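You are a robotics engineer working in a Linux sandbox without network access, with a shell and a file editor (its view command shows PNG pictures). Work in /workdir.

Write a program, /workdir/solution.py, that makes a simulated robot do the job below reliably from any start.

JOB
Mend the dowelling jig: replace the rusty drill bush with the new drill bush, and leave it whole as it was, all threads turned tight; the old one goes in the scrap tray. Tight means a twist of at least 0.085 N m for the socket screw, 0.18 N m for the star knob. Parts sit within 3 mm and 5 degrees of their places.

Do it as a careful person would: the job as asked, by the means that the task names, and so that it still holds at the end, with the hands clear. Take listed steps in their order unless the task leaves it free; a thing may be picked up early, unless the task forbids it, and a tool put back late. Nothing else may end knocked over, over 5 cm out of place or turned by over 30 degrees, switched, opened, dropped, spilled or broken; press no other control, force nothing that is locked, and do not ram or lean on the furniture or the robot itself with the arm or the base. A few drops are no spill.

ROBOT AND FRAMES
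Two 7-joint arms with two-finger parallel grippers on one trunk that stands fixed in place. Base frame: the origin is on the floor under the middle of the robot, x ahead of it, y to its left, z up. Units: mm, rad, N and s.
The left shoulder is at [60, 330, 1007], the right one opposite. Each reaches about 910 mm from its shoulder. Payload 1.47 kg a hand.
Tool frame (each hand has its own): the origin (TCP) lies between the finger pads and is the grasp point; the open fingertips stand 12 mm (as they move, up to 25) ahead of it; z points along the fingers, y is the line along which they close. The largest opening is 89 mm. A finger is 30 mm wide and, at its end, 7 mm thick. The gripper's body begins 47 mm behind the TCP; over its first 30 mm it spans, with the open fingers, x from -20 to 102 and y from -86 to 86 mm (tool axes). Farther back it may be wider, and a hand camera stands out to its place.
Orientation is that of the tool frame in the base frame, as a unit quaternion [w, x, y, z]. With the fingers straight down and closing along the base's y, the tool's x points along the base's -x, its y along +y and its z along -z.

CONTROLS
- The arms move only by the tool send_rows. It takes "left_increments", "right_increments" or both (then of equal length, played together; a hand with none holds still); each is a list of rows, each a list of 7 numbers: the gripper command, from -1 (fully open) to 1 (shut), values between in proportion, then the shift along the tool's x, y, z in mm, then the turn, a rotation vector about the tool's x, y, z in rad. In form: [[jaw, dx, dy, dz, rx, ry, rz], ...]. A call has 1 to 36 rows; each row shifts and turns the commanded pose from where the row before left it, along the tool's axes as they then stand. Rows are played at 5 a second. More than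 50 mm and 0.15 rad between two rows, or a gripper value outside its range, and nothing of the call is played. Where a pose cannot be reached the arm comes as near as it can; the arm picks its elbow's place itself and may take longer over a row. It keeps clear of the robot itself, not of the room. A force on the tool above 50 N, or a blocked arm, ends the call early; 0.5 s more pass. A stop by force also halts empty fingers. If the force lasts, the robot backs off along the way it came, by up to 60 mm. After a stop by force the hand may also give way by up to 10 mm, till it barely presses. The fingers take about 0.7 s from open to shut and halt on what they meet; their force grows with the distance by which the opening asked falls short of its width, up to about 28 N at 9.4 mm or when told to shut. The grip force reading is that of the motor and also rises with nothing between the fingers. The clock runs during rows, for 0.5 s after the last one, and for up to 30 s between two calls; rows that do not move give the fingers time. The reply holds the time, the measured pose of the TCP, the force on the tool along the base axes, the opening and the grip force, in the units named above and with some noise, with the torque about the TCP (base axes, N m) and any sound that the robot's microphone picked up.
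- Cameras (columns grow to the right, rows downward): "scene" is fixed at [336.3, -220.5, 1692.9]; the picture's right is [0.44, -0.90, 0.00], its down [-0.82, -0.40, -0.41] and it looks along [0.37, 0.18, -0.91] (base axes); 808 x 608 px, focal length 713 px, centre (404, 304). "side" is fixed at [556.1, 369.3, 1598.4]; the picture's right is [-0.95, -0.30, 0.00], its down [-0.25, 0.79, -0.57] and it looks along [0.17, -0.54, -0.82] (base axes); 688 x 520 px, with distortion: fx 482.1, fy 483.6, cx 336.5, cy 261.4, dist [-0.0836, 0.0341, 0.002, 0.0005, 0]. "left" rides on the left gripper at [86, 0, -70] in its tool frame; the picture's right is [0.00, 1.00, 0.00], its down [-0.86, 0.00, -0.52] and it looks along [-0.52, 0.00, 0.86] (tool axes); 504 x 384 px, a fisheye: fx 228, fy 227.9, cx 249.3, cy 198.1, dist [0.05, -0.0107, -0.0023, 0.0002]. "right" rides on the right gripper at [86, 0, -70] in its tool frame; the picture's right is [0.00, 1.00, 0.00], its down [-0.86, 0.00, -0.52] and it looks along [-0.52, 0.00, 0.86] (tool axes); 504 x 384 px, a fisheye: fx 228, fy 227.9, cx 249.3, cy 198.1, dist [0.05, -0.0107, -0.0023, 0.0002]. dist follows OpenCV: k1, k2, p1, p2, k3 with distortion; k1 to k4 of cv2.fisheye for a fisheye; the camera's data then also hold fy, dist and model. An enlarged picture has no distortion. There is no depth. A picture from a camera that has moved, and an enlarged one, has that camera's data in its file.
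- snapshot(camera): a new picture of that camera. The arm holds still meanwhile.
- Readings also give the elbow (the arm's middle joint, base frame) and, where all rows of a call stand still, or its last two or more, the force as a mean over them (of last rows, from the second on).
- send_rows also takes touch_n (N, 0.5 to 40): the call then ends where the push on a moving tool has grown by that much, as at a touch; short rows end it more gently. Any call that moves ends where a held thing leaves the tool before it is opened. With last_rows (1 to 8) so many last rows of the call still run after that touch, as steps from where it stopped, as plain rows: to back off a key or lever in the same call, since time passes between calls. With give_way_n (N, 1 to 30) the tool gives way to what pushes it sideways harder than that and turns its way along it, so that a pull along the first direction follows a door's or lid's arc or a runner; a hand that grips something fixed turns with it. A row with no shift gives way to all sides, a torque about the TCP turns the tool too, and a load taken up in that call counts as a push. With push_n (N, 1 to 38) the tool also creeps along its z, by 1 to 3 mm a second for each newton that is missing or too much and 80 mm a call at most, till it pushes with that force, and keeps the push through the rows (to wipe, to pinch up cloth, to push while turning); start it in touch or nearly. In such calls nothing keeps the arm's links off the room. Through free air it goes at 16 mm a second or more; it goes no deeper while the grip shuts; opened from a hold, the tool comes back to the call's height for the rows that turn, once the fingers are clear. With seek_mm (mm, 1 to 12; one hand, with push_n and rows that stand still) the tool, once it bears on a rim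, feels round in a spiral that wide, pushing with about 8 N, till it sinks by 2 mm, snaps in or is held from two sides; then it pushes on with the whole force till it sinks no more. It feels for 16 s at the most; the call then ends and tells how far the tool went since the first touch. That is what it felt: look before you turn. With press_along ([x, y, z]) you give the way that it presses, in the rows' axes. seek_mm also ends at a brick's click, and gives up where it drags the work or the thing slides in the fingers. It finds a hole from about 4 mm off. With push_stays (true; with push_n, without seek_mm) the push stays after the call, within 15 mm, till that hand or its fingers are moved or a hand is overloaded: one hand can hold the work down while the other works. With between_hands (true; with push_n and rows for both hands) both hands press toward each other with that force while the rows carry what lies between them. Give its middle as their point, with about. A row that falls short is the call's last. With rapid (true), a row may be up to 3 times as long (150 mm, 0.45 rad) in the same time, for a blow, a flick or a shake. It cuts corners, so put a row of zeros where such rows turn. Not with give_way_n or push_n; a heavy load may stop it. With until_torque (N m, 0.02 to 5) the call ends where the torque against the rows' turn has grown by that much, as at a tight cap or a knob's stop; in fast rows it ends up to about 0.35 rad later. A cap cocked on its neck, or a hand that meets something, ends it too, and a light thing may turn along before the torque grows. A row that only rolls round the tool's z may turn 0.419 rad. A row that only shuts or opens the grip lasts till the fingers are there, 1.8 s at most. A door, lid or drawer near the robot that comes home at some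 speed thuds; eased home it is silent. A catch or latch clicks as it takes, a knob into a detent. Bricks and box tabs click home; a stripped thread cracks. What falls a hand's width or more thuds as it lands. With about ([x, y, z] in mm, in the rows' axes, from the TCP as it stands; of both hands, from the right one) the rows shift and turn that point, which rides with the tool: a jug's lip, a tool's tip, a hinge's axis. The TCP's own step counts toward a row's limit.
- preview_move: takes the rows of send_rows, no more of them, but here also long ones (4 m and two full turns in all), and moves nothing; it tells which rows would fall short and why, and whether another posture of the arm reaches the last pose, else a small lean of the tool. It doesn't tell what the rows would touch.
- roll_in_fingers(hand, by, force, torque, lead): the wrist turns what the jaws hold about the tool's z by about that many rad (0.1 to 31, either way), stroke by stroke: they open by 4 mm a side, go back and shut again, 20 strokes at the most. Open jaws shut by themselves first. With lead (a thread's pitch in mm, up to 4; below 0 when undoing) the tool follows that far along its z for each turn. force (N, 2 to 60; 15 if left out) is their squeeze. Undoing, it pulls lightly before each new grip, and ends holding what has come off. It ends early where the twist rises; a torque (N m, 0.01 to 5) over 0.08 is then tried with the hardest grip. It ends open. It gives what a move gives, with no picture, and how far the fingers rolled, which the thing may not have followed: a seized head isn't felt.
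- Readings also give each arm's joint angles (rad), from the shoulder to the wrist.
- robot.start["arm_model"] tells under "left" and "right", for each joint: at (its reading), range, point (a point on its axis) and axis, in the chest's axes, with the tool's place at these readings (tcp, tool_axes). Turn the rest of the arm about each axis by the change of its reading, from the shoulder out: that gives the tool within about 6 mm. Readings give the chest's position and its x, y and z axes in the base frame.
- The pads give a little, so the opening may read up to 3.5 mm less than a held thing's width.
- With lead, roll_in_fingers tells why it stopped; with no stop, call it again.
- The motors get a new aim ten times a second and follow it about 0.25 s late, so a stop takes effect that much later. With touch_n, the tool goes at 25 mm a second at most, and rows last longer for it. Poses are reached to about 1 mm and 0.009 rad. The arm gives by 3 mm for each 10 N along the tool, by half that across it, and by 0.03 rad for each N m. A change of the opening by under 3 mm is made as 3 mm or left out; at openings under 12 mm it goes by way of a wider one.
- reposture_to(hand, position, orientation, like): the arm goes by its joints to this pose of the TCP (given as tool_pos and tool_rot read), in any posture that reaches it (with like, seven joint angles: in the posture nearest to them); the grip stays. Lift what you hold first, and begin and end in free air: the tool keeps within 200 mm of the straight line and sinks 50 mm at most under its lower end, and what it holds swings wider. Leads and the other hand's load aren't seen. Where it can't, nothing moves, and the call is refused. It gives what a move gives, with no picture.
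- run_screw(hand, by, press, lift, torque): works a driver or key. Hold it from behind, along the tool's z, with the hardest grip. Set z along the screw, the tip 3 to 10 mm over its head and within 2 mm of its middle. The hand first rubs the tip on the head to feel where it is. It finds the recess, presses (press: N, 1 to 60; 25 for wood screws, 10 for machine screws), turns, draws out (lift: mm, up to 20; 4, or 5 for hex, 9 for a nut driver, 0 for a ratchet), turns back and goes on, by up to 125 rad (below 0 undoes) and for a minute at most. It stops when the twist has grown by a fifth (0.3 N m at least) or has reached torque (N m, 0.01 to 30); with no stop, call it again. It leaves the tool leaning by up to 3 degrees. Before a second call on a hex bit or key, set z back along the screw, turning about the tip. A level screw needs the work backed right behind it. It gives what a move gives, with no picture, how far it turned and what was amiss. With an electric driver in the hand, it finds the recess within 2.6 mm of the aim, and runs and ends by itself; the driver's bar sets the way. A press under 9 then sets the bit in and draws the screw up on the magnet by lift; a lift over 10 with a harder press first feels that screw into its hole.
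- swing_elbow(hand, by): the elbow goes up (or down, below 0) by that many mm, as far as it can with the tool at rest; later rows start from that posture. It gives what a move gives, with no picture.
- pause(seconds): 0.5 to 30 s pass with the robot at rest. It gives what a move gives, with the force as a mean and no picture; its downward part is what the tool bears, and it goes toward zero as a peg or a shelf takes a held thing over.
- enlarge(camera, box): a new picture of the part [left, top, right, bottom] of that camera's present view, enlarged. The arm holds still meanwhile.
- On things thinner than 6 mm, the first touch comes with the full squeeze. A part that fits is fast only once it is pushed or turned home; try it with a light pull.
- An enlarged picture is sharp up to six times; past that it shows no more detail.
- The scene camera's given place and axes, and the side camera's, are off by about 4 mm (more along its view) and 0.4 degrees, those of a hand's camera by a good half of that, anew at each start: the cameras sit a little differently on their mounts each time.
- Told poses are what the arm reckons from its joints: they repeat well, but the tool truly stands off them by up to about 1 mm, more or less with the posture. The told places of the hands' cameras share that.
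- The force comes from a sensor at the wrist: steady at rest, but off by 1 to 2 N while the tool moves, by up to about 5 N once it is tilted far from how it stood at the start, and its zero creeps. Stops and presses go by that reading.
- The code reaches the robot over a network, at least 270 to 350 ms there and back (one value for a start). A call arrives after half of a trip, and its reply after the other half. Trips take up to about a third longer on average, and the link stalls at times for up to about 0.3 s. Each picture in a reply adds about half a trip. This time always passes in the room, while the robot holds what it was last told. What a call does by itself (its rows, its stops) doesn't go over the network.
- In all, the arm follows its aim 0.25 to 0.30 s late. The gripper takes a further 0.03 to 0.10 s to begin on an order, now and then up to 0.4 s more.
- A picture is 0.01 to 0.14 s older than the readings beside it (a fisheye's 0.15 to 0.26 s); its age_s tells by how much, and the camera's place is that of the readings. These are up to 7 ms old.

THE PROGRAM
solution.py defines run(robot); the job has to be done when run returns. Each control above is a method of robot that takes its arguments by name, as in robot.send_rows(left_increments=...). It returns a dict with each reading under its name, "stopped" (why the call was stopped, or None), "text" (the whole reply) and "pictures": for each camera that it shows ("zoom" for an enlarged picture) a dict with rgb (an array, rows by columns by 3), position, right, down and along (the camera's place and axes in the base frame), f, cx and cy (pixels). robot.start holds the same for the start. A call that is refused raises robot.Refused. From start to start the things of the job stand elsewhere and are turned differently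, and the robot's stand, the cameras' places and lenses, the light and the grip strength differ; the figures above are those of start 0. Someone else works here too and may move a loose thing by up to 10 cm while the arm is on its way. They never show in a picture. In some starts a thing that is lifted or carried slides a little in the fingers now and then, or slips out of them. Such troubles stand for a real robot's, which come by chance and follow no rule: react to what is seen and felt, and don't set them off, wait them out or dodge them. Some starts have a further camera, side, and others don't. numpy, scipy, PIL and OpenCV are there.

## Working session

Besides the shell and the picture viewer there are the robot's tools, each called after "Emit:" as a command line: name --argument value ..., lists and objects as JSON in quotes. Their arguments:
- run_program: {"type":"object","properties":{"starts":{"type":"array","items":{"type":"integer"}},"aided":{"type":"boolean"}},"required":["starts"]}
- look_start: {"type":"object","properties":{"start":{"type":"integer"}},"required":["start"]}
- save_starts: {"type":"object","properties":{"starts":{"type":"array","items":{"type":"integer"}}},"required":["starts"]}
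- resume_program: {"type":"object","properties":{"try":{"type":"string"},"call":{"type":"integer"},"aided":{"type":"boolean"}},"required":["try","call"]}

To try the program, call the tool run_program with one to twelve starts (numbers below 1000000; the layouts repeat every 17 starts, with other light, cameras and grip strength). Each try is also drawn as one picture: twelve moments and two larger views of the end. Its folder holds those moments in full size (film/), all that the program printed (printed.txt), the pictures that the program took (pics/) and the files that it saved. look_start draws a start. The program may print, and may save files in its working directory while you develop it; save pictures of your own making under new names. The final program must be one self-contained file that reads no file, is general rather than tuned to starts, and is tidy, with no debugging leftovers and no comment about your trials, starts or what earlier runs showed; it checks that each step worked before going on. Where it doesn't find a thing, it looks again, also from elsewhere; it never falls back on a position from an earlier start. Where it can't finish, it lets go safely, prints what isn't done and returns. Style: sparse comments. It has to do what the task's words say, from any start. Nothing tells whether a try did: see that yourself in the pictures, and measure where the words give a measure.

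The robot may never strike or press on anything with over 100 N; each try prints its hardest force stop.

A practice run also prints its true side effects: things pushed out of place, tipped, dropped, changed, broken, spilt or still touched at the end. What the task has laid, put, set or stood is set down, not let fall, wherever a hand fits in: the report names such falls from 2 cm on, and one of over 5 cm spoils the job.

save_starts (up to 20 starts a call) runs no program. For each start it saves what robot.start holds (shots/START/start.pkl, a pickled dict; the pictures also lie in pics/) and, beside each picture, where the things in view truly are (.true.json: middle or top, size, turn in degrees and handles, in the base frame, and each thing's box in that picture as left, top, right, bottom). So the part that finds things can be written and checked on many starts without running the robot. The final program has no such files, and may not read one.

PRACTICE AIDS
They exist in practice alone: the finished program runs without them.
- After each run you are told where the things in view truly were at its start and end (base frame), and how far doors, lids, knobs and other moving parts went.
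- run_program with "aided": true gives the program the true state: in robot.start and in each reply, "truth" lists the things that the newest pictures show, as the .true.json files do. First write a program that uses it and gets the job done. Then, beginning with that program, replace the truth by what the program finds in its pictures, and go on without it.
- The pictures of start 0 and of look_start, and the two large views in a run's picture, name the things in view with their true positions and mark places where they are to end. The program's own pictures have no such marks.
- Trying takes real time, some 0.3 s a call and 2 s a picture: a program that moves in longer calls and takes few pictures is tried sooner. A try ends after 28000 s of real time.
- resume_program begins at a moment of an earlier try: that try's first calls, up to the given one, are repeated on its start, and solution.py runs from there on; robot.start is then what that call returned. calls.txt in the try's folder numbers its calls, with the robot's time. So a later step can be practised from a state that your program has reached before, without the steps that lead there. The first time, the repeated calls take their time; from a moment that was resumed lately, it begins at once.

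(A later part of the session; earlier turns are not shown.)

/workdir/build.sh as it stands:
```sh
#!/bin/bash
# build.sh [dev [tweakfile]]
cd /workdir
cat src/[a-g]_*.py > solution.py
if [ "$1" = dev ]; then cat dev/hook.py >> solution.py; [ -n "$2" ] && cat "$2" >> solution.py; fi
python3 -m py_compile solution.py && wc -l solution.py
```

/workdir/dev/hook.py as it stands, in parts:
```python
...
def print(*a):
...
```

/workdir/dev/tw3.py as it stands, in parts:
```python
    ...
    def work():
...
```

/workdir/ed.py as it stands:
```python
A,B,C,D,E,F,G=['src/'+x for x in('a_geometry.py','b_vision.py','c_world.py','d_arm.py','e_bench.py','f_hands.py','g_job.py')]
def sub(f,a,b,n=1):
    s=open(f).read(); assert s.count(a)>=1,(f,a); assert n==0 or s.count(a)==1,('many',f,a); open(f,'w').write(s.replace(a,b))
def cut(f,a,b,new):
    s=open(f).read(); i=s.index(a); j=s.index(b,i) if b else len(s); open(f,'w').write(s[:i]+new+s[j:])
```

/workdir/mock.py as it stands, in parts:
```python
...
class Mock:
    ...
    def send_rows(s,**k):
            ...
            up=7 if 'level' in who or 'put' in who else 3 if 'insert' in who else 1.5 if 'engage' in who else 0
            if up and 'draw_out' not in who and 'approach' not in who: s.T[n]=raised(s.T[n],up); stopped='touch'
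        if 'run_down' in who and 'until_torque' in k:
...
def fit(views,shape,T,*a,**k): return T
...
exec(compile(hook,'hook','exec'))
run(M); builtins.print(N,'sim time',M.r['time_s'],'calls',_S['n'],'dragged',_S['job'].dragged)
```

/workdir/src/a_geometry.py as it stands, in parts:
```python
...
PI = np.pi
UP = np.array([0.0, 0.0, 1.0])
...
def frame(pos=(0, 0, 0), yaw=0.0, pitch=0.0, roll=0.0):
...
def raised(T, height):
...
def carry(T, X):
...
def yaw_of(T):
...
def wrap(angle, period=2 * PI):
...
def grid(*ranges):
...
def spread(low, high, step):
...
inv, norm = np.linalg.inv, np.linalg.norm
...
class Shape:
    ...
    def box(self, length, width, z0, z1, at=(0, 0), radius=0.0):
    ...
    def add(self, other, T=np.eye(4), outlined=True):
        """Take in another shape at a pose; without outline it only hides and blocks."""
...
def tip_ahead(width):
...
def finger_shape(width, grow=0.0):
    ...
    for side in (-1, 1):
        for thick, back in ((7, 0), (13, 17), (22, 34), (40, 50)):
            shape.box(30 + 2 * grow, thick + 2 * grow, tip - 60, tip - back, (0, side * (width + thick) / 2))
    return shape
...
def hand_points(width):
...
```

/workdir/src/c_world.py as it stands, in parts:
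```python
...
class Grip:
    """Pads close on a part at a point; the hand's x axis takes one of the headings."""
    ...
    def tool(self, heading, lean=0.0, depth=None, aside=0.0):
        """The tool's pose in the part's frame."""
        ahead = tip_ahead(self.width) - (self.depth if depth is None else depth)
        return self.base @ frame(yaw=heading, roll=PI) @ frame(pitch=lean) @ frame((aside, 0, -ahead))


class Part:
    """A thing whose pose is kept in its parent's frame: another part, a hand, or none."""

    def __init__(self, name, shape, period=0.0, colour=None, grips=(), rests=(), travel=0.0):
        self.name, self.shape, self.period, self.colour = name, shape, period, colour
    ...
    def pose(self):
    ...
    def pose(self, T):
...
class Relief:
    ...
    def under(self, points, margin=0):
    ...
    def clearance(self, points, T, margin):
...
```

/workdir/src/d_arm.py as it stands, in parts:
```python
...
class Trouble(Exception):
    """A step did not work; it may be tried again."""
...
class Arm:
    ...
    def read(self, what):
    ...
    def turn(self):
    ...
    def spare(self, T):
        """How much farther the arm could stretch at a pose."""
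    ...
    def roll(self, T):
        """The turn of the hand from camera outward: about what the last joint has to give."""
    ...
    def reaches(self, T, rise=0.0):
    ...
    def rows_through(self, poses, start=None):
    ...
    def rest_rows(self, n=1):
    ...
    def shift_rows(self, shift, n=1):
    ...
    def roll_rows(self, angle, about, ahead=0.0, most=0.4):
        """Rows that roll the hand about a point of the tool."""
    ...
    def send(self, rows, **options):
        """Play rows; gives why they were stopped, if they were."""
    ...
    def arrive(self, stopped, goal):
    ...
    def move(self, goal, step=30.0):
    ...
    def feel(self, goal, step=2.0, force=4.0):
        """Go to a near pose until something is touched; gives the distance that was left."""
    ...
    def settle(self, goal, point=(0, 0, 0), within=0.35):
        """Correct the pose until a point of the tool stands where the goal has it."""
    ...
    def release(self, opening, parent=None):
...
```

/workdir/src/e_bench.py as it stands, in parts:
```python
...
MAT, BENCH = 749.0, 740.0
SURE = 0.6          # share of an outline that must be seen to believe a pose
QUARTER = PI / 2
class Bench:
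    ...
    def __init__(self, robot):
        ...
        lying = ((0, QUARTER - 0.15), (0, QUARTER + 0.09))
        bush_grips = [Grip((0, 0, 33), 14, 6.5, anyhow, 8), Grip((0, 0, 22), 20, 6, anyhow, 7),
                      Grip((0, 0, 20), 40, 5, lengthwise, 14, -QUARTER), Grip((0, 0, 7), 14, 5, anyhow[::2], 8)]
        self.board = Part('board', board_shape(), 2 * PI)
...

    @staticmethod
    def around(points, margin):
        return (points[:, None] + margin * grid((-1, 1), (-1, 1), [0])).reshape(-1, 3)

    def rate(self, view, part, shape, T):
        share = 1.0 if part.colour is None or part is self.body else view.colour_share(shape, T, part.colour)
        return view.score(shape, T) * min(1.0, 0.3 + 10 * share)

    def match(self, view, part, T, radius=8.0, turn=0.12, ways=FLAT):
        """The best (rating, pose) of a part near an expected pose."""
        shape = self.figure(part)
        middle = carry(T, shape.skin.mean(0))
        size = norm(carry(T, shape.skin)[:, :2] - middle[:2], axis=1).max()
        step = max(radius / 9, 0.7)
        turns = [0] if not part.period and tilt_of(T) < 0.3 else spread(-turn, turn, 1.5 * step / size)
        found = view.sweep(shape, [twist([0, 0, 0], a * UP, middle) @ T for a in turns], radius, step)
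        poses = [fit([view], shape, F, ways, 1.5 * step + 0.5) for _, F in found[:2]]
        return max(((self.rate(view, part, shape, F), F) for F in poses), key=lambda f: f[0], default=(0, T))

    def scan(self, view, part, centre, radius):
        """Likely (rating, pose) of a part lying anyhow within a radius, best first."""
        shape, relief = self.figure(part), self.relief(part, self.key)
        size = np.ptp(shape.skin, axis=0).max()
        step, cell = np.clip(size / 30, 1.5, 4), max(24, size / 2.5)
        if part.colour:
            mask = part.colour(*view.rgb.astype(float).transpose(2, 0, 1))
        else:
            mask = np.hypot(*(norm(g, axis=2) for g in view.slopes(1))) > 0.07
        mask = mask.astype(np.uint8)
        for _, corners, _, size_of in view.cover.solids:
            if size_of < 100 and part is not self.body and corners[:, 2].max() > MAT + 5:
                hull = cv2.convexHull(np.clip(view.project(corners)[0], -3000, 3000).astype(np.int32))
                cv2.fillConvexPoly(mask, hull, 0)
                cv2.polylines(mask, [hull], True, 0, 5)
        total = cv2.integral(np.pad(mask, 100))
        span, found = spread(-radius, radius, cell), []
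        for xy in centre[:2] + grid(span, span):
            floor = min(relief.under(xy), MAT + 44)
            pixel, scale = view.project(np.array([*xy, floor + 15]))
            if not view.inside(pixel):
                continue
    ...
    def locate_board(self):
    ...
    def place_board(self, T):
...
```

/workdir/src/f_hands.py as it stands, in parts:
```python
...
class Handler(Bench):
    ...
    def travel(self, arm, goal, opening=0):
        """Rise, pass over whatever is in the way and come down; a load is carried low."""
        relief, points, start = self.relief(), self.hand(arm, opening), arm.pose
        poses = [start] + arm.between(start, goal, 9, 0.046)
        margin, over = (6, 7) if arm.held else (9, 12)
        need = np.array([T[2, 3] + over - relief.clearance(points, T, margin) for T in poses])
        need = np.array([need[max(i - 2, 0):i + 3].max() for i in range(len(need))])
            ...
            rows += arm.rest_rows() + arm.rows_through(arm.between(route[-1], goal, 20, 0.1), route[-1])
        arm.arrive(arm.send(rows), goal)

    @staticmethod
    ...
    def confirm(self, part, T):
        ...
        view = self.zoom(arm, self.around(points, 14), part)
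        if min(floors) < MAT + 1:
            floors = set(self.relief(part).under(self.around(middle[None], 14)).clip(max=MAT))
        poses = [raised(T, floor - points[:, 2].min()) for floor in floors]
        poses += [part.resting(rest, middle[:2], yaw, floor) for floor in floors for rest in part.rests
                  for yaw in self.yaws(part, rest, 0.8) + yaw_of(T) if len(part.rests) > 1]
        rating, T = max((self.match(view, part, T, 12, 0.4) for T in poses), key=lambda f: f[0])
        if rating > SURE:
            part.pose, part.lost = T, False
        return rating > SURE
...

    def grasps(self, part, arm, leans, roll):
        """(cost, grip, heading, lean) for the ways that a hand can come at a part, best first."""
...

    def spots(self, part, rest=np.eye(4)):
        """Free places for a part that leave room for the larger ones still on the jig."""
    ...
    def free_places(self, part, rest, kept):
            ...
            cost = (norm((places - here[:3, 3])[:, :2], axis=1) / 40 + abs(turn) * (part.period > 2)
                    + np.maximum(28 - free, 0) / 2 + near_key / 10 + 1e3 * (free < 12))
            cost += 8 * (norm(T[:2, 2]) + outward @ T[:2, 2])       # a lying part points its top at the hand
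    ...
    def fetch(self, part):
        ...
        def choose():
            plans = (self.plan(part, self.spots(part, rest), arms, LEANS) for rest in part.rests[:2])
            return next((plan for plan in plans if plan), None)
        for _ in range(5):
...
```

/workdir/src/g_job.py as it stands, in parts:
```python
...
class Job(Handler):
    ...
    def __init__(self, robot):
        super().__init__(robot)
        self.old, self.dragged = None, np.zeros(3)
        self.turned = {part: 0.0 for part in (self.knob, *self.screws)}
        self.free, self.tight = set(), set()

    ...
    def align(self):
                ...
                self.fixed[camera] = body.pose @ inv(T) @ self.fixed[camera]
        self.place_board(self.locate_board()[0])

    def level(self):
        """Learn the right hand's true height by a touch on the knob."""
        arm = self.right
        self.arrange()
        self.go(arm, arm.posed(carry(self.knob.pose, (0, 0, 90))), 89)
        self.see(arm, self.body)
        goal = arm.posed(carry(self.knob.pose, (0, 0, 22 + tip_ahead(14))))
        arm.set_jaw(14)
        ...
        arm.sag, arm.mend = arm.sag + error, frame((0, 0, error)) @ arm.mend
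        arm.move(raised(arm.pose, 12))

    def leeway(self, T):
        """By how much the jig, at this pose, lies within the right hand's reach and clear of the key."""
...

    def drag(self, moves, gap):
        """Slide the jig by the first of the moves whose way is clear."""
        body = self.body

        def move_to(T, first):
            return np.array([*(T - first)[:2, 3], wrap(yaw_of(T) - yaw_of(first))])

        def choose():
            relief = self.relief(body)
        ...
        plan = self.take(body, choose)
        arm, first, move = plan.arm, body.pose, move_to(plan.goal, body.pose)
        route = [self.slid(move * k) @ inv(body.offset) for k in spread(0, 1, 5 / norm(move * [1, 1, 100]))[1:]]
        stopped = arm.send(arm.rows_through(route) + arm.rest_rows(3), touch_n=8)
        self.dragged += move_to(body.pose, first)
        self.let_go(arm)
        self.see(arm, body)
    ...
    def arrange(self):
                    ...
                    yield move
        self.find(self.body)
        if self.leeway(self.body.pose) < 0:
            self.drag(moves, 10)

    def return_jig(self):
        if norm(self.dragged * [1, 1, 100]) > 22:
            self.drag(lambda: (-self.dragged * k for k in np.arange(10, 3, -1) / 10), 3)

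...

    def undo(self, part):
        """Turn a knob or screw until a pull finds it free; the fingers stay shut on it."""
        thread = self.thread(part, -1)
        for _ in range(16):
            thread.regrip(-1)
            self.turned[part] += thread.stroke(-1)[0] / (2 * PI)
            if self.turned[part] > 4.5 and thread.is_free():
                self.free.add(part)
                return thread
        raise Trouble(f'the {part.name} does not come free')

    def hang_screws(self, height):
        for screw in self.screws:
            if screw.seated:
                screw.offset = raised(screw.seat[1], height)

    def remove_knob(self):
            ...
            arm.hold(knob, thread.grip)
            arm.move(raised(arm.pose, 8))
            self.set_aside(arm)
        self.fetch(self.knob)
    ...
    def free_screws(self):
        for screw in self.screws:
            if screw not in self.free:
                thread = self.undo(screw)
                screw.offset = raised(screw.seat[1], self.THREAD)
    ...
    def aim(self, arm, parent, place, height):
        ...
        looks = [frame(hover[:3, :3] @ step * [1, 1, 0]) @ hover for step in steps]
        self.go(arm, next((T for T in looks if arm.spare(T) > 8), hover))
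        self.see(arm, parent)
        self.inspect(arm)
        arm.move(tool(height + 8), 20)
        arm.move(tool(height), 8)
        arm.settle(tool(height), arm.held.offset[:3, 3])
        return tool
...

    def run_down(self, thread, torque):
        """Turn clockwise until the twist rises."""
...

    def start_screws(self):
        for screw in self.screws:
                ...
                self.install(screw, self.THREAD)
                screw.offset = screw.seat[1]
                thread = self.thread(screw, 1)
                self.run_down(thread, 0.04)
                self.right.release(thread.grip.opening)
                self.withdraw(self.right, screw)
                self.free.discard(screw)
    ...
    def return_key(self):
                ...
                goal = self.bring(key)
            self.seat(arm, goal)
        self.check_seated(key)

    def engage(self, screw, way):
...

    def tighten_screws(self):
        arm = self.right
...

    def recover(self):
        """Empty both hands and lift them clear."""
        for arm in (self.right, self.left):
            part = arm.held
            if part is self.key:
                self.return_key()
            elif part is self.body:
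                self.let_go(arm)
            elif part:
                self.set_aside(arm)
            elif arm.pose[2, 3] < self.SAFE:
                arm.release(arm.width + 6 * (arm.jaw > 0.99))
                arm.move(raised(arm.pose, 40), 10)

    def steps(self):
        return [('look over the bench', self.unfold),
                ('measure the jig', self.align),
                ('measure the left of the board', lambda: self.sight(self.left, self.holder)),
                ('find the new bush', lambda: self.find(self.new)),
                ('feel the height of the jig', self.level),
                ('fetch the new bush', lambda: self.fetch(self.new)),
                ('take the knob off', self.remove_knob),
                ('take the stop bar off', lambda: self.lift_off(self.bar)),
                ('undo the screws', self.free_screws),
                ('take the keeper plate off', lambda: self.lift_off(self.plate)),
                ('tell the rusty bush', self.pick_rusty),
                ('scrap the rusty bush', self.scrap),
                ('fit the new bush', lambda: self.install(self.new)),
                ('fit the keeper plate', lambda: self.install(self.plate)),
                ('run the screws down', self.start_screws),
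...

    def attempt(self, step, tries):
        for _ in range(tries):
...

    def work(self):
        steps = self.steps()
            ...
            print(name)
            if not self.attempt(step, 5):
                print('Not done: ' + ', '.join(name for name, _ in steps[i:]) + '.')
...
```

View /workdir/m.png

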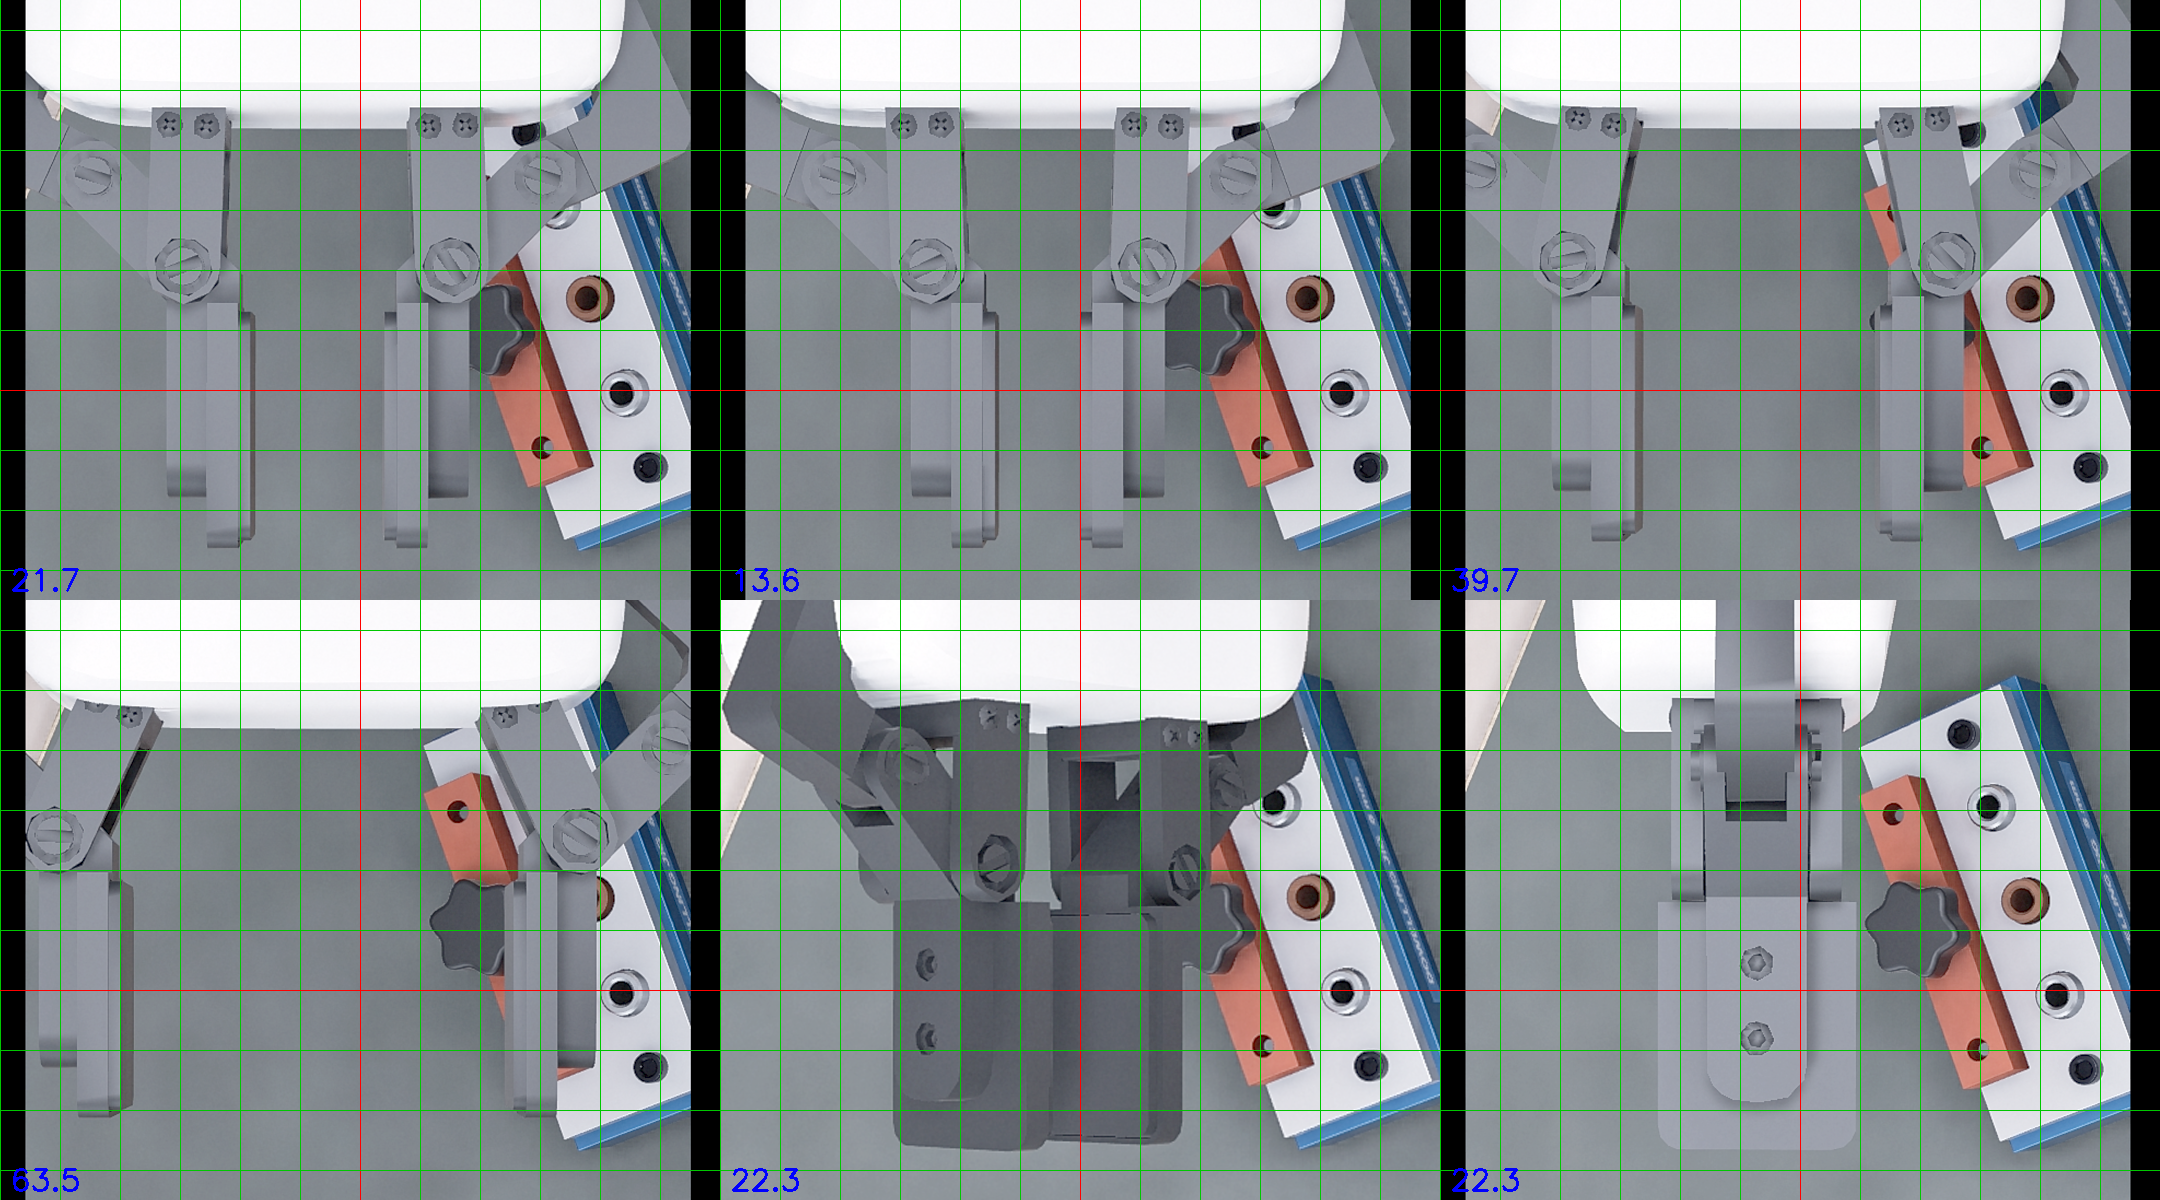

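```bash
cd /workdir && cat > /tmp/e.py <<'EOF'
exec(open('ed.py').read())
sub(A,"""        for thick, back in ((7, 0), (13, 17), (22, 34), (40, 50)):
            shape.box(30 + 2 * grow, thick + 2 * grow, tip - 60, tip - back, (0, side * (width + thick) / 2))""",
"""        for wide, thick, back in ((30, 7.3, 0), (16, 14.2, 8), (27, 17, 41), (18, 27, 44), (18, 40, 53)):
            shape.box(wide + 2 * grow, thick + 2 * grow, tip - 70, tip - back, (0, side * (width + thick) / 2))""")
sub(C,"""        return self.base @ frame(yaw=heading, roll=PI) @ frame(pitch=lean) @ frame((aside, 0, -ahead))
""","""        return self.base @ frame(yaw=heading, roll=PI) @ frame(pitch=lean) @ frame((aside, 0, -ahead))

    def spans(self, shape, tool):
        \"\"\"Whether nothing wider than the grip comes between the pads.\"\"\"
        x, y, z = carry(inv(tool), shape.skin).T
        return (abs(y[(abs(x) < 16) & (z < tip_ahead(self.width) + 1)]) < self.width / 2 + 1).all()
""")
sub(E,"""        bush_grips = [Grip((0, 0, 33), 14, 6.5, anyhow, 8), Grip((0, 0, 22), 20, 6, anyhow, 7),
                      Grip((0, 0, 20), 40, 5, lengthwise, 14, -QUARTER), Grip((0, 0, 7), 14, 5, anyhow[::2], 8)]""",
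"""        bush_grips = [Grip((0, 0, 33), 14, 6, anyhow, 7), Grip((0, 0, 36.5), 14, 3.5, anyhow, 8),
                      Grip((0, 0, 22), 20, 6, anyhow, 8), Grip((0, 0, 20), 40, 5, lengthwise, 14, -QUARTER),
                      Grip((0, 0, 7), 14, 5, anyhow[::2], 8)]""")
# travel
sub(F,'''        """Rise, pass over whatever is in the way and come down; a load is carried low."""''','''        """Rise, pass over whatever is in the way and come down; a load is carried low, slowly and by feel."""''')
sub(F,"""        margin, over = (6, 7) if arm.held else (9, 12)
        need = np.array([T[2, 3] + over - relief.clearance(points, T, margin) for T in poses])""",
"""        over = 7 if arm.held else 12
        need = np.array([T[2, 3] + over - relief.clearance(points, T, 12) for T in poses])""")
sub(F,"""        arm.arrive(arm.send(rows), goal)
""","""        arm.arrive(arm.send(rows, touch_n=8) if arm.held else arm.send(rows), goal)

    def clear_over(self, arm, T):
        \"\"\"A pose, raised as far as the hand and its load need to be clear of things.\"\"\"
        return raised(T, max(8 - self.relief().clearance(self.hand(arm), T, 12), 0))
""")
# confirm
sub(F,"""        if min(floors) < MAT + 1:
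            floors = set(self.relief(part).under(self.around(middle[None], 14)).clip(max=MAT))
""","""        relief = self.relief(part)
        if min(floors) < MAT + 1:
            floors = set(relief.under(self.around(middle[None], 14)).clip(max=MAT))

        def merit(found):
            points = carry(found[1], part.shape.skin)
            return found[0] - 0.1 * (abs(relief.under(points.mean(0), 4) - points[:, 2].min()) > 3)
""")
sub(F,"key=lambda f: f[0])\n        if rating > SURE:\n            part.pose, part.lost","key=merit)\n        if rating > SURE:\n            part.pose, part.lost")
cut(F,"    def grasps(self","    def spots(self",'''    @staticmethod
    def grasps(part, arm, leans, roll, most_cant):
        """(cost, grip, heading, lean) for the ways that a hand can come at a part, best first."""
        found = []
        for rank, grip in enumerate(part.grips):
            for heading, lean in grid(grip.headings, leans):
                T = part.pose @ grip.tool(heading, lean)
                slope, cant = np.arccos(np.clip(-T[2, 2], -1, 1)), abs(T[2, 1])
                if slope < 0.92 and cant < most_cant and arm.reaches(T, 45):
                    cost = (12 * slope + 20 * cant + 3 * rank + abs(arm.roll(T) - roll)
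                            + 0.05 * max(40 - arm.spare(T), 0))
                    found.append((cost, grip, heading, lean))
        return sorted(found, key=lambda f: f[0])

    @staticmethod
    def crowding(grip, T, relief):
        """A cost that grows as things come close to the hand; infinite where it does not fit."""
        cost = np.inf
        for margin in (1, 2, 3, 4):
            if any(relief.clearance(hand_points(width), T, margin) < 0.5 for width in (grip.opening, grip.width)):
                break
            cost = 2.0 * (4 - margin)
        return cost

    def best_goal(self, arm, grip, grasp, goals, relief, roll=0.0, least=np.inf):
        best = None
        for cost, goal in goals:
            if cost >= least:
                break
            T = goal @ grasp
            cost += 0.3 * abs(arm.roll(T) - roll) + 6 * np.arccos(np.clip(-T[2, 2], -1, 1))
            if cost < least and T[2, 2] < -0.6 and arm.reaches(T, 30):
                cost += self.crowding(grip, T, relief)
                if cost < least:
                    best, least = goal, cost
        return least, best

    def plan(self, part, goals, arms, leans=(0.0,), roll=0.0, most_cant=0.2):
        """The cheapest arm, grasp and goal with which a part can be taken and put, or None."""
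        relief, best, least = self.relief(part), None, np.inf
        for rank, arm in enumerate(arms):
            for cost, grip, heading, lean in self.grasps(part, arm, leans, roll, most_cant):
                cost += 4 * rank
                if cost >= least:
                    break
                depths = spread(min(grip.depth, 3.5), grip.depth, 1)[::-1]
                for depth, aside in grid(depths, [0, 7, -7] if abs(lean) > 0.01 else [0]):
                    grasp = grip.tool(heading, lean, depth, aside)
                    crowding = self.crowding(grip, part.pose @ grasp, relief)
                    if crowding < np.inf and grip.spans(part.shape, grasp):
                        cost += crowding + min(grip.depth - depth, 4) / 2
                        more, goal = self.best_goal(arm, grip, grasp, goals, relief, roll, least - cost)
                        if goal is not None:
                            best, least = Plan(arm, grip, grasp, goal, grip.depth - depth), cost + more
                        break
        return best

''')
sub(F,"np.maximum(28 - free, 0) / 2 + near_key / 10 + 1e3 * (free < 12))","np.maximum(36 - free, 0) / 2.5 + near_key / 10 + 1e3 * (free < 12))")
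sub(F,"""            plans = (self.plan(part, self.spots(part, rest), arms, LEANS) for rest in part.rests[:2])
""","""            plans = (self.plan(part, self.spots(part, rest), arms, LEANS, most_cant=cant)
                     for cant in (0.2, 0.5) for rest in part.rests[:2])
""")
# job
sub(G,"""        self.old, self.dragged = None, np.zeros(3)
""","""        self.old = self.home = None
""")
sub(G,"""        self.place_board(self.locate_board()[0])
""","""        self.place_board(self.locate_board()[0])
        self.home = body.pose

    def find(self, part):
        before = self.body.pose if self.body.lost and self.home is not None else None
        super().find(part)
        if before is not None:
            self.home = self.body.pose @ inv(before) @ self.home
""")
sub(G,"""    def drag(self, moves, gap):
        \"\"\"Slide the jig by the first of the moves whose way is clear.\"\"\"
        body = self.body

        def move_to(T, first):
            return np.array([*(T - first)[:2, 3], wrap(yaw_of(T) - yaw_of(first))])

""","""    def move_to(self, T):
        return np.array([*(T - self.body.pose)[:2, 3], wrap(yaw_of(T) - yaw_of(self.body.pose))])

    def drag(self, moves, gap):
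        \"\"\"Slide the jig by the first of the moves whose way is clear.\"\"\"
        body = self.body

""")
sub(G,"""        arm, first, move = plan.arm, body.pose, move_to(plan.goal, body.pose)
        route = [self.slid(move * k) @ inv(body.offset) for k in spread(0, 1, 5 / norm(move * [1, 1, 100]))[1:]]
        stopped = arm.send(arm.rows_through(route) + arm.rest_rows(3), touch_n=8)
        self.dragged += move_to(body.pose, first)
""","""        arm, move = plan.arm, self.move_to(plan.goal)
        route = [raised(self.slid(move * k), 0.6) @ inv(body.offset)
                 for k in spread(0, 1, 5 / norm(move * [1, 1, 100]))[1:]]
        stopped = arm.send(arm.rows_through(route) + arm.rest_rows(3), touch_n=13)
""")
sub(G,"""        if norm(self.dragged * [1, 1, 100]) > 22:
            self.drag(lambda: (-self.dragged * k for k in np.arange(10, 3, -1) / 10), 3)""",
"""        self.find(self.body)
        if norm(self.move_to(self.home) * [1, 1, 100]) > 25:
            self.drag(lambda: (self.move_to(self.home) * k for k in np.arange(10, 3, -1) / 10), 3)""")
cut(G,"    def undo(self","    def hang_screws",'''    def undo(self, part):
        """Turn a knob or screw until a pull finds it free; the fingers stay shut on it."""
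        thread = self.thread(part, -1)
        for _ in range(15):
            thread.regrip(-1)
            if part is self.knob and not self.turned[part]:      # pressed down, the jig does not turn along
                self.right.send(self.right.rest_rows(3) + self.right.roll_rows(-0.6, thread.about, most=0.1), push_n=12)
                self.right.send(self.right.shift_rows(3 * UP))
            self.turned[part] += thread.stroke(-1)[0] / (2 * PI)
            if self.turned[part] > 4.5 and thread.is_free():
                self.free.add(part)
                return thread
        self.seized.add(part)
        raise Trouble(f'the {part.name} does not come free')

''')
sub(G,"self.free, self.tight = set(), set()","self.free, self.tight, self.seized = set(), set(), set()")
sub(G,"""            arm.move(raised(arm.pose, 8))
            self.set_aside(arm)""","""            arm.move(raised(arm.pose, 12))
            self.see(arm, self.body)
            self.set_aside(arm)""")
sub(G,"""            if screw not in self.free:
                thread = self.undo(screw)""","""            if screw in self.seized:
                self.crack(screw)
            if screw not in self.free:
                self.return_key()
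                thread = self.undo(screw)""")
sub(G,"""            self.seat(arm, goal)
        self.check_seated(key)
""","""            self.seat(arm, goal)
            self.check_seated(key)
""")
sub(G,"""    def tighten_screws(self):""","""    def crack(self, screw):
        \"\"\"Loosen with the key a screw that the fingers could not turn.\"\"\"
        arm = self.right
        self.take_key()
        self.engage(screw, -1)
        arm.send(arm.roll_rows(-2.6 - arm.turn, self.key.offset[:3, 3], most=0.1), push_n=10)
        arm.send(arm.shift_rows(18 * UP, 5))
        self.seized.discard(screw)
        self.turned[screw] = 0.5

    def tighten_screws(self):""")
sub(G,"""        self.go(arm, next((T for T in looks if arm.spare(T) > 8), hover))
        self.see(arm, parent)
        self.inspect(arm)
        arm.move(tool(height + 8), 20)
        arm.move(tool(height), 8)
""","""        looks = [self.clear_over(arm, T) for T in looks]
        self.go(arm, next((T for T in looks if arm.spare(T) > 8), looks[-1]))
        self.see(arm, parent)
        self.inspect(arm)
        self.travel(arm, self.clear_over(arm, tool(height)))
        arm.settle(raised(tool(0), arm.pose[2, 3] - tool(0)[2, 3]), arm.held.offset[:3, 3], 0.7)
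        if arm.feel(tool(height), 3) > 2:
            raise Trouble(f'the {arm.held.name} met something over its place')
""")
sub(G,"""                screw.offset = screw.seat[1]
                thread = self.thread(screw, 1)
                self.run_down(thread, 0.04)
""","""                thread = self.thread(screw, 1)
                self.run_down(thread, 0.04, self.THREAD - 0.8)
                screw.offset = screw.seat[1]
""")
cut(G,"    def run_down(self","    def start_screws",'''    @staticmethod
    def run_down(thread, torque, depth=0.0):
        """Turn clockwise, following the head down by a depth, until the twist rises."""
        lowest, early = thread.centre[2] - depth, 0
        for _ in range(18):
            thread.regrip(1)
            angle, stopped = thread.stroke(1, until_torque=torque)
            thread.centre[2] = max(thread.centre[2] - angle / (2 * PI), lowest)
            early = early + 1 if stopped else 0
            if early > 2 or stopped and thread.centre[2] == lowest:
                return True
        return False

''')
cut(G,"    def recover(self","    def steps(self",'''    def recover(self):
        """Empty both hands and lift them clear."""
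        for arm in (self.right, self.left):
            part = arm.held
            if part is self.body:
                self.let_go(arm)
            elif part:
                if self.clear_over(arm, arm.pose)[2, 3] > arm.pose[2, 3]:
                    self.draw_out(arm)
                self.inspect(arm)
                self.find(self.body)
                if part is self.key:
                    self.return_key()
                else:
                    self.set_aside(arm)
            elif arm.pose[2, 3] < self.SAFE:
                arm.release(arm.width + 6 * (arm.jaw > 0.99))
                arm.move(raised(arm.pose, 40), 10)

    def unload(self):
        """Set down, right where it is, whatever a hand still holds."""
        for arm in (self.right, self.left):
            part = arm.held
            if part:
                arm.feel(raised(arm.pose, BENCH - arm.pose[2, 3]), 4)
                part.lost = True
                self.let_go(arm)

''')
cut(G,"    def attempt(self","    def work(self",'''    @staticmethod
    def attempt(step, tries, mend=lambda: None):
        for _ in range(tries):
            try:
                step()
                return True
            except Trouble as why:
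                print(f'  {why}')
            mend()
        return False

    def make_safe(self):
        if not self.attempt(self.recover, 3):
            self.attempt(self.unload, 2)

''')
sub(G,"self.attempt(step, 5):","self.attempt(step, 5, self.make_safe):")
EOF
python3 /tmp/e.py
cat > dev/tw2.py <<'EOF'
def TWEAK(J):
    a = J.attempt
    J.attempt = lambda step, tries, *m: a(step, min(tries, 3), *m)
EOF
sed -i "s/,'dragged',_S\['job'\].dragged)/)/" mock.py
sed -i "s/if up and 'draw_out' not in who and 'approach' not in who:/if up and not {'draw_out','approach','travel','aim'} \& set(who):/" mock.py
./build.sh dev dev/tw2.py; for n in 0 1 2 3; do python3 mock.py $n $([ $n = 2 ] && echo 180); grep -h "plan " /tmp/mock$n/log.txt | cut -c1-150; done
```

```text
2018 solution.py
#425 The jig is mended.
0 sim time 935.4999999999984 calls 425
     plan new bush left w14 at [662. 167. 801.] slope 0 roll -0.02 -> [575. 120. 801.] slope 0 roll 0.12 5.4s
     plan new bush right w14 at [575. 120. 801.] slope 0 roll 0.00 -> [575. 120. 801.] slope 0 roll 0.00 0.1s
     plan star knob right w28 at [649. -94. 842.] slope 0 roll 2.18 -> [649. -94. 842.] slope 0 roll 2.18 0.1s
     plan star knob right w28 at [ 725. -190.  782.] slope 0 roll -0.09 -> [ 725. -190.  782.] slope 0 roll -0.09 0.0s
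     plan stop bar right w18 at [649. -94. 826.] slope 0 roll 1.13 -> [ 615. -190.  782.] slope 0 roll 1.00 0.0s
     plan stop bar right w18 at [ 615. -190.  782.] slope 0 roll 1.00 -> [ 615. -190.  782.] slope 0 roll 1.00 0.0s
     plan socket screw right w10 at [584. -70. 819.] slope 0 roll 1.21 -> [584. -70. 819.] slope 0 roll 1.21 0.1s
     plan socket screw right w10 at [ 677. -157.  819.] slope 0 roll 1.02 -> [ 677. -157.  819.] slope 0 roll 1.02 0.0s
     plan keeper plate right w52 at [ 637. -106.  807.] slope 0 roll 1.12 -> [675. -20. 773.] slope 0 roll 1.22 0.0s
     plan keeper plate right w52 at [675. -20. 773.] slope 0 roll 1.22 -> [675. -20. 773.] slope 0 roll 1.22 0.0s
     plan rusty bush right w14 at [ 627. -115.  818.] slope 10 roll -0.10 -> [ 792. -347.  812.] slope 10 roll 2.10 2.4s
     plan new bush right w14 at [575. 120. 807.] slope 0 roll 0.00 -> [ 630. -113.  817.] slope 0 roll -0.20 2.0s
     plan new bush right w14 at [575. 120. 807.] slope 0 roll 0.00 -> [ 630. -113.  817.] slope 0 roll -0.20 2.2s
     plan keeper plate right w52 at [675. -20. 773.] slope 0 roll 1.22 -> [ 637. -106.  807.] slope 0 roll 1.12 0.0s
     plan keeper plate right w52 at [675. -20. 773.] slope 0 roll 1.22 -> [ 637. -106.  807.] slope 0 roll 1.12 0.0s
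     plan socket screw right w10 at [584. -70. 824.] slope 0 roll 1.21 -> [584. -70. 824.] slope 0 roll 1.21 0.1s
     plan socket screw right w10 at [ 677. -157.  824.] slope 0 roll 1.02 -> [ 677. -157.  824.] slope 0 roll 1.02 0.1s
     plan hex key right w20 at [ 633. -350.  862.] slope 0 roll 1.54 -> [ 633. -350.  862.] slope 0 roll 1.54 0.1s
     plan stop bar right w18 at [ 615. -190.  782.] slope 0 roll 1.00 -> [649. -94. 826.] slope 0 roll 1.13 0.1s
     plan stop bar right w18 at [ 615. -190.  782.] slope 0 roll 1.00 -> [649. -94. 826.] slope 0 roll 1.13 0.1s
     plan star knob right w28 at [ 725. -190.  782.] slope 0 roll -2.19 -> [649. -94. 842.] slope 0 roll -2.53 0.1s
     plan star knob right w28 at [ 725. -190.  782.] slope 0 roll -2.19 -> [649. -94. 842.] slope 0 roll -2.53 0.1s
#404 The jig is mended.
1 sim time 882.8499999999984 calls 404
     plan new bush NONE 0.0s
     plan new bush left w14 at [826. 133. 800.] slope 20 roll 0.03 -> [599.  53. 800.] slope 20 roll 0.08 3.6s
     plan new bush right w14 at [605.  50. 801.] slope 0 roll 0.02 -> [605.  50. 801.] slope 0 roll 0.02 0.1s
     plan star knob right w28 at [ 635. -170.  842.] slope 0 roll 2.10 -> [ 635. -170.  842.] slope 0 roll 2.10 0.1s
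     plan star knob right w28 at [585. -40. 782.] slope 0 roll 0.05 -> [585. -40. 782.] slope 0 roll 0.05 0.0s
     plan stop bar right w18 at [ 635. -170.  826.] slope 0 roll -1.04 -> [655. -10. 782.] slope 0 roll -0.82 0.1s
     plan stop bar right w18 at [655. -10. 782.] slope 0 roll -0.82 -> [655. -10. 782.] slope 0 roll -0.82 0.0s
     plan socket screw right w10 at [ 626. -102.  819.] slope 0 roll -0.93 -> [ 626. -102.  819.] slope 0 roll -0.93 0.1s
     plan socket screw right w10 at [ 593. -225.  819.] slope 0 roll -1.11 -> [ 593. -225.  819.] slope 0 roll -1.11 0.0s
     plan keeper plate right w52 at [ 619. -166.  807.] slope 0 roll -1.02 -> [ 715. -160.  773.] slope 0 roll -1.06 0.1s
     plan keeper plate right w52 at [ 715. -160.  773.] slope 0 roll -1.06 -> [ 715. -160.  773.] slope 0 roll -1.06 0.0s
     plan rusty bush right w14 at [ 606. -164.  818.] slope 10 roll 0.20 -> [ 792. -353.  812.] slope 10 roll -2.16 2.7s
     plan new bush right w14 at [605.  50. 807.] slope 0 roll 0.02 -> [ 609. -163.  817.] slope 0 roll 0.38 2.1s
     plan new bush right w14 at [605.  50. 807.] slope 0 roll 0.02 -> [ 609. -163.  817.] slope 0 roll 0.38 2.1s
     plan keeper plate right w52 at [ 715. -160.  773.] slope 0 roll -1.06 -> [ 619. -166.  807.] slope 0 roll -1.02 0.0s
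     plan keeper plate right w52 at [ 715. -160.  773.] slope 0 roll -1.06 -> [ 619. -166.  807.] slope 0 roll -1.02 0.0s
     plan socket screw right w10 at [ 626. -102.  824.] slope 0 roll -0.93 -> [ 626. -102.  824.] slope 0 roll -0.93 0.1s
     plan socket screw right w10 at [ 593. -225.  824.] slope 0 roll -1.11 -> [ 593. -225.  824.] slope 0 roll -1.11 0.1s
     plan hex key right w20 at [ 633. -350.  862.] slope 0 roll 1.54 -> [ 633. -350.  862.] slope 0 roll 1.54 0.1s
     plan stop bar right w18 at [655. -10. 782.] slope 0 roll -0.82 -> [ 635. -170.  826.] slope 0 roll -1.04 0.1s
     plan stop bar right w18 at [655. -10. 782.] slope 0 roll -0.82 -> [ 635. -170.  826.] slope 0 roll -1.04 0.1s
     plan star knob right w28 at [585. -40. 782.] slope 0 roll -2.04 -> [ 635. -170.  842.] slope 0 roll -2.35 0.1s
     plan star knob right w28 at [585. -40. 782.] slope 0 roll -2.04 -> [ 635. -170.  842.] slope 0 roll -2.35 0.1s
#392 The jig is mended.
2 sim time 850.3999999999987 calls 392
     plan new bush NONE 1.1s
     plan new bush NONE 1.2s
     plan new bush NONE 2.0s
     plan new bush left w14 at [833. 172. 772.] slope 20 roll 1.41 -> [581. -57. 781.] slope 20 roll -0.66 1.4s
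     plan new bush right w14 at [580. -50. 780.] slope 51 roll 0.94 -> [615. -33. 797.] slope 30 roll -0.99 5.3s
     plan new bush right w14 at [615. -50. 801.] slope 0 roll 0.03 -> [615. -50. 801.] slope 0 roll 0.03 0.1s
     plan star knob right w28 at [ 715. -192.  842.] slope 0 roll 1.95 -> [ 715. -192.  842.] slope 0 roll 1.95 0.1s
     plan star knob right w28 at [ 615. -120.  782.] slope 0 roll -0.03 -> [ 615. -120.  782.] slope 0 roll -0.03 0.0s
     plan stop bar right w18 at [ 715. -192.  826.] slope 0 roll 0.91 -> [ 705. -110.  782.] slope 0 roll 1.03 0.1s
     plan stop bar right w18 at [ 705. -110.  782.] slope 0 roll 1.03 -> [ 705. -110.  782.] slope 0 roll 1.03 0.0s
     plan socket screw right w10 at [ 649. -172.  819.] slope 0 roll 0.96 -> [ 649. -172.  819.] slope 0 roll 0.96 0.1s
     plan socket screw right w10 at [ 746. -253.  819.] slope 0 roll 0.81 -> [ 746. -253.  819.] slope 0 roll 0.81 0.0s
     plan keeper plate right w52 at [ 704. -205.  807.] slope 0 roll 0.89 -> [ 645. -280.  773.] slope 0 roll 0.78 0.1s
     plan keeper plate right w52 at [ 645. -280.  773.] slope 0 roll 0.78 -> [ 645. -280.  773.] slope 0 roll 0.78 0.0s
     plan rusty bush right w14 at [ 696. -215.  818.] slope 10 roll -0.83 -> [ 793. -449.  812.] slope 10 roll 2.50 3.2s
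     plan new bush right w14 at [615. -50. 807.] slope 0 roll 0.03 -> [ 698. -213.  817.] slope 0 roll -0.34 2.9s
     plan new bush right w14 at [615. -50. 807.] slope 0 roll 0.03 -> [ 698. -213.  817.] slope 0 roll -0.34 2.5s
     plan keeper plate right w52 at [ 645. -280.  773.] slope 0 roll 0.78 -> [ 704. -205.  807.] slope 0 roll 0.89 0.0s
     plan keeper plate right w52 at [ 645. -280.  773.] slope 0 roll 0.78 -> [ 704. -205.  807.] slope 0 roll 0.89 0.0s
     plan socket screw right w10 at [ 649. -172.  824.] slope 0 roll 0.96 -> [ 649. -172.  824.] slope 0 roll 0.96 0.1s
     plan socket screw right w10 at [ 746. -253.  824.] slope 0 roll 0.81 -> [ 746. -253.  824.] slope 0 roll 0.81 0.1s
     plan hex key right w20 at [ 633. -450.  862.] slope 0 roll 1.36 -> [ 633. -450.  862.] slope 0 roll 1.36 0.0s
     plan stop bar right w18 at [ 705. -110.  782.] slope 0 roll 1.03 -> [ 715. -192.  826.] slope 0 roll 0.91 0.0s
     plan stop bar right w18 at [ 705. -110.  782.] slope 0 roll 1.03 -> [ 715. -192.  826.] slope 0 roll 0.91 0.0s
     plan star knob right w28 at [ 615. -120.  782.] slope 0 roll -2.12 -> [ 715. -192.  842.] slope 0 roll -2.50 0.0s
     plan star knob right w28 at [ 615. -120.  782.] slope 0 roll -2.12 -> [ 715. -192.  842.] slope 0 roll -2.50 0.0s
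#383 The jig is mended.
3 sim time 829.2 calls 383
     plan new bush NONE 0.0s
     plan new bush left w14 at [743. 171. 801.] slope 0 roll -0.02 -> [635.  50. 801.] slope 0 roll 0.02 4.2s
     plan new bush right w14 at [635.  50. 801.] slope 0 roll 0.01 -> [635.  50. 801.] slope 0 roll 0.01 0.1s
     plan star knob right w28 at [ 665. -172.  842.] slope 0 roll 1.77 -> [ 665. -172.  842.] slope 0 roll 1.77 0.1s
     plan star knob right w28 at [605. -30. 782.] slope 0 roll 0.07 -> [605. -30. 782.] slope 0 roll 0.07 0.0s
     plan stop bar right w18 at [ 665. -172.  826.] slope 0 roll -0.32 -> [625. -90. 782.] slope 0 roll -0.17 0.1s
     plan stop bar right w18 at [625. -90. 782.] slope 0 roll -0.17 -> [625. -90. 782.] slope 0 roll -0.17 0.0s
     plan socket screw right w10 at [ 704. -115.  819.] slope 0 roll -0.25 -> [ 704. -115.  819.] slope 0 roll -0.25 0.1s
     plan socket screw right w10 at [ 597. -184.  819.] slope 0 roll -0.31 -> [ 597. -184.  819.] slope 0 roll -0.31 0.1s
     plan keeper plate right w52 at [ 656. -158.  807.] slope 0 roll -0.30 -> [ 725. -230.  773.] slope 0 roll -0.43 0.1s
     plan keeper plate right w52 at [ 725. -230.  773.] slope 0 roll -0.43 -> [ 725. -230.  773.] slope 0 roll -0.43 0.0s
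     plan rusty bush right w14 at [ 648. -148.  818.] slope 10 roll 0.90 -> [ 792. -353.  812.] slope 10 roll -2.16 3.8s
     plan new bush right w14 at [635.  50. 807.] slope 0 roll 0.01 -> [ 651. -150.  817.] slope 0 roll 1.03 1.5s
     plan new bush right w14 at [635.  50. 807.] slope 0 roll 0.01 -> [ 651. -150.  817.] slope 0 roll 1.03 1.8s
     plan keeper plate right w52 at [ 725. -230.  773.] slope 0 roll -0.43 -> [ 656. -158.  807.] slope 0 roll -0.30 0.0s
     plan keeper plate right w52 at [ 725. -230.  773.] slope 0 roll -0.43 -> [ 656. -158.  807.] slope 0 roll -0.30 0.0s
     plan socket screw right w10 at [ 704. -115.  824.] slope 0 roll -0.25 -> [ 704. -115.  824.] slope 0 roll -0.25 0.0s
     plan socket screw right w10 at [ 597. -184.  824.] slope 0 roll -0.31 -> [ 597. -184.  824.] slope 0 roll -0.31 0.0s
     plan hex key right w20 at [ 633. -350.  862.] slope 0 roll 1.54 -> [ 633. -350.  862.] slope 0 roll 1.54 0.0s
     plan stop bar right w18 at [625. -90. 782.] slope 0 roll -0.17 -> [ 665. -172.  826.] slope 0 roll -0.32 0.1s
     plan stop bar right w18 at [625. -90. 782.] slope 0 roll -0.17 -> [ 665. -172.  826.] slope 0 roll -0.32 0.1s
     plan star knob right w28 at [605. -30. 782.] slope 0 roll -2.03 -> [ 665. -172.  842.] slope 0 roll -2.42 0.1s
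     plan star knob right w28 at [605. -30. 782.] slope 0 roll -2.03 -> [ 665. -172.  842.] slope 0 roll -2.42 0.1s
```

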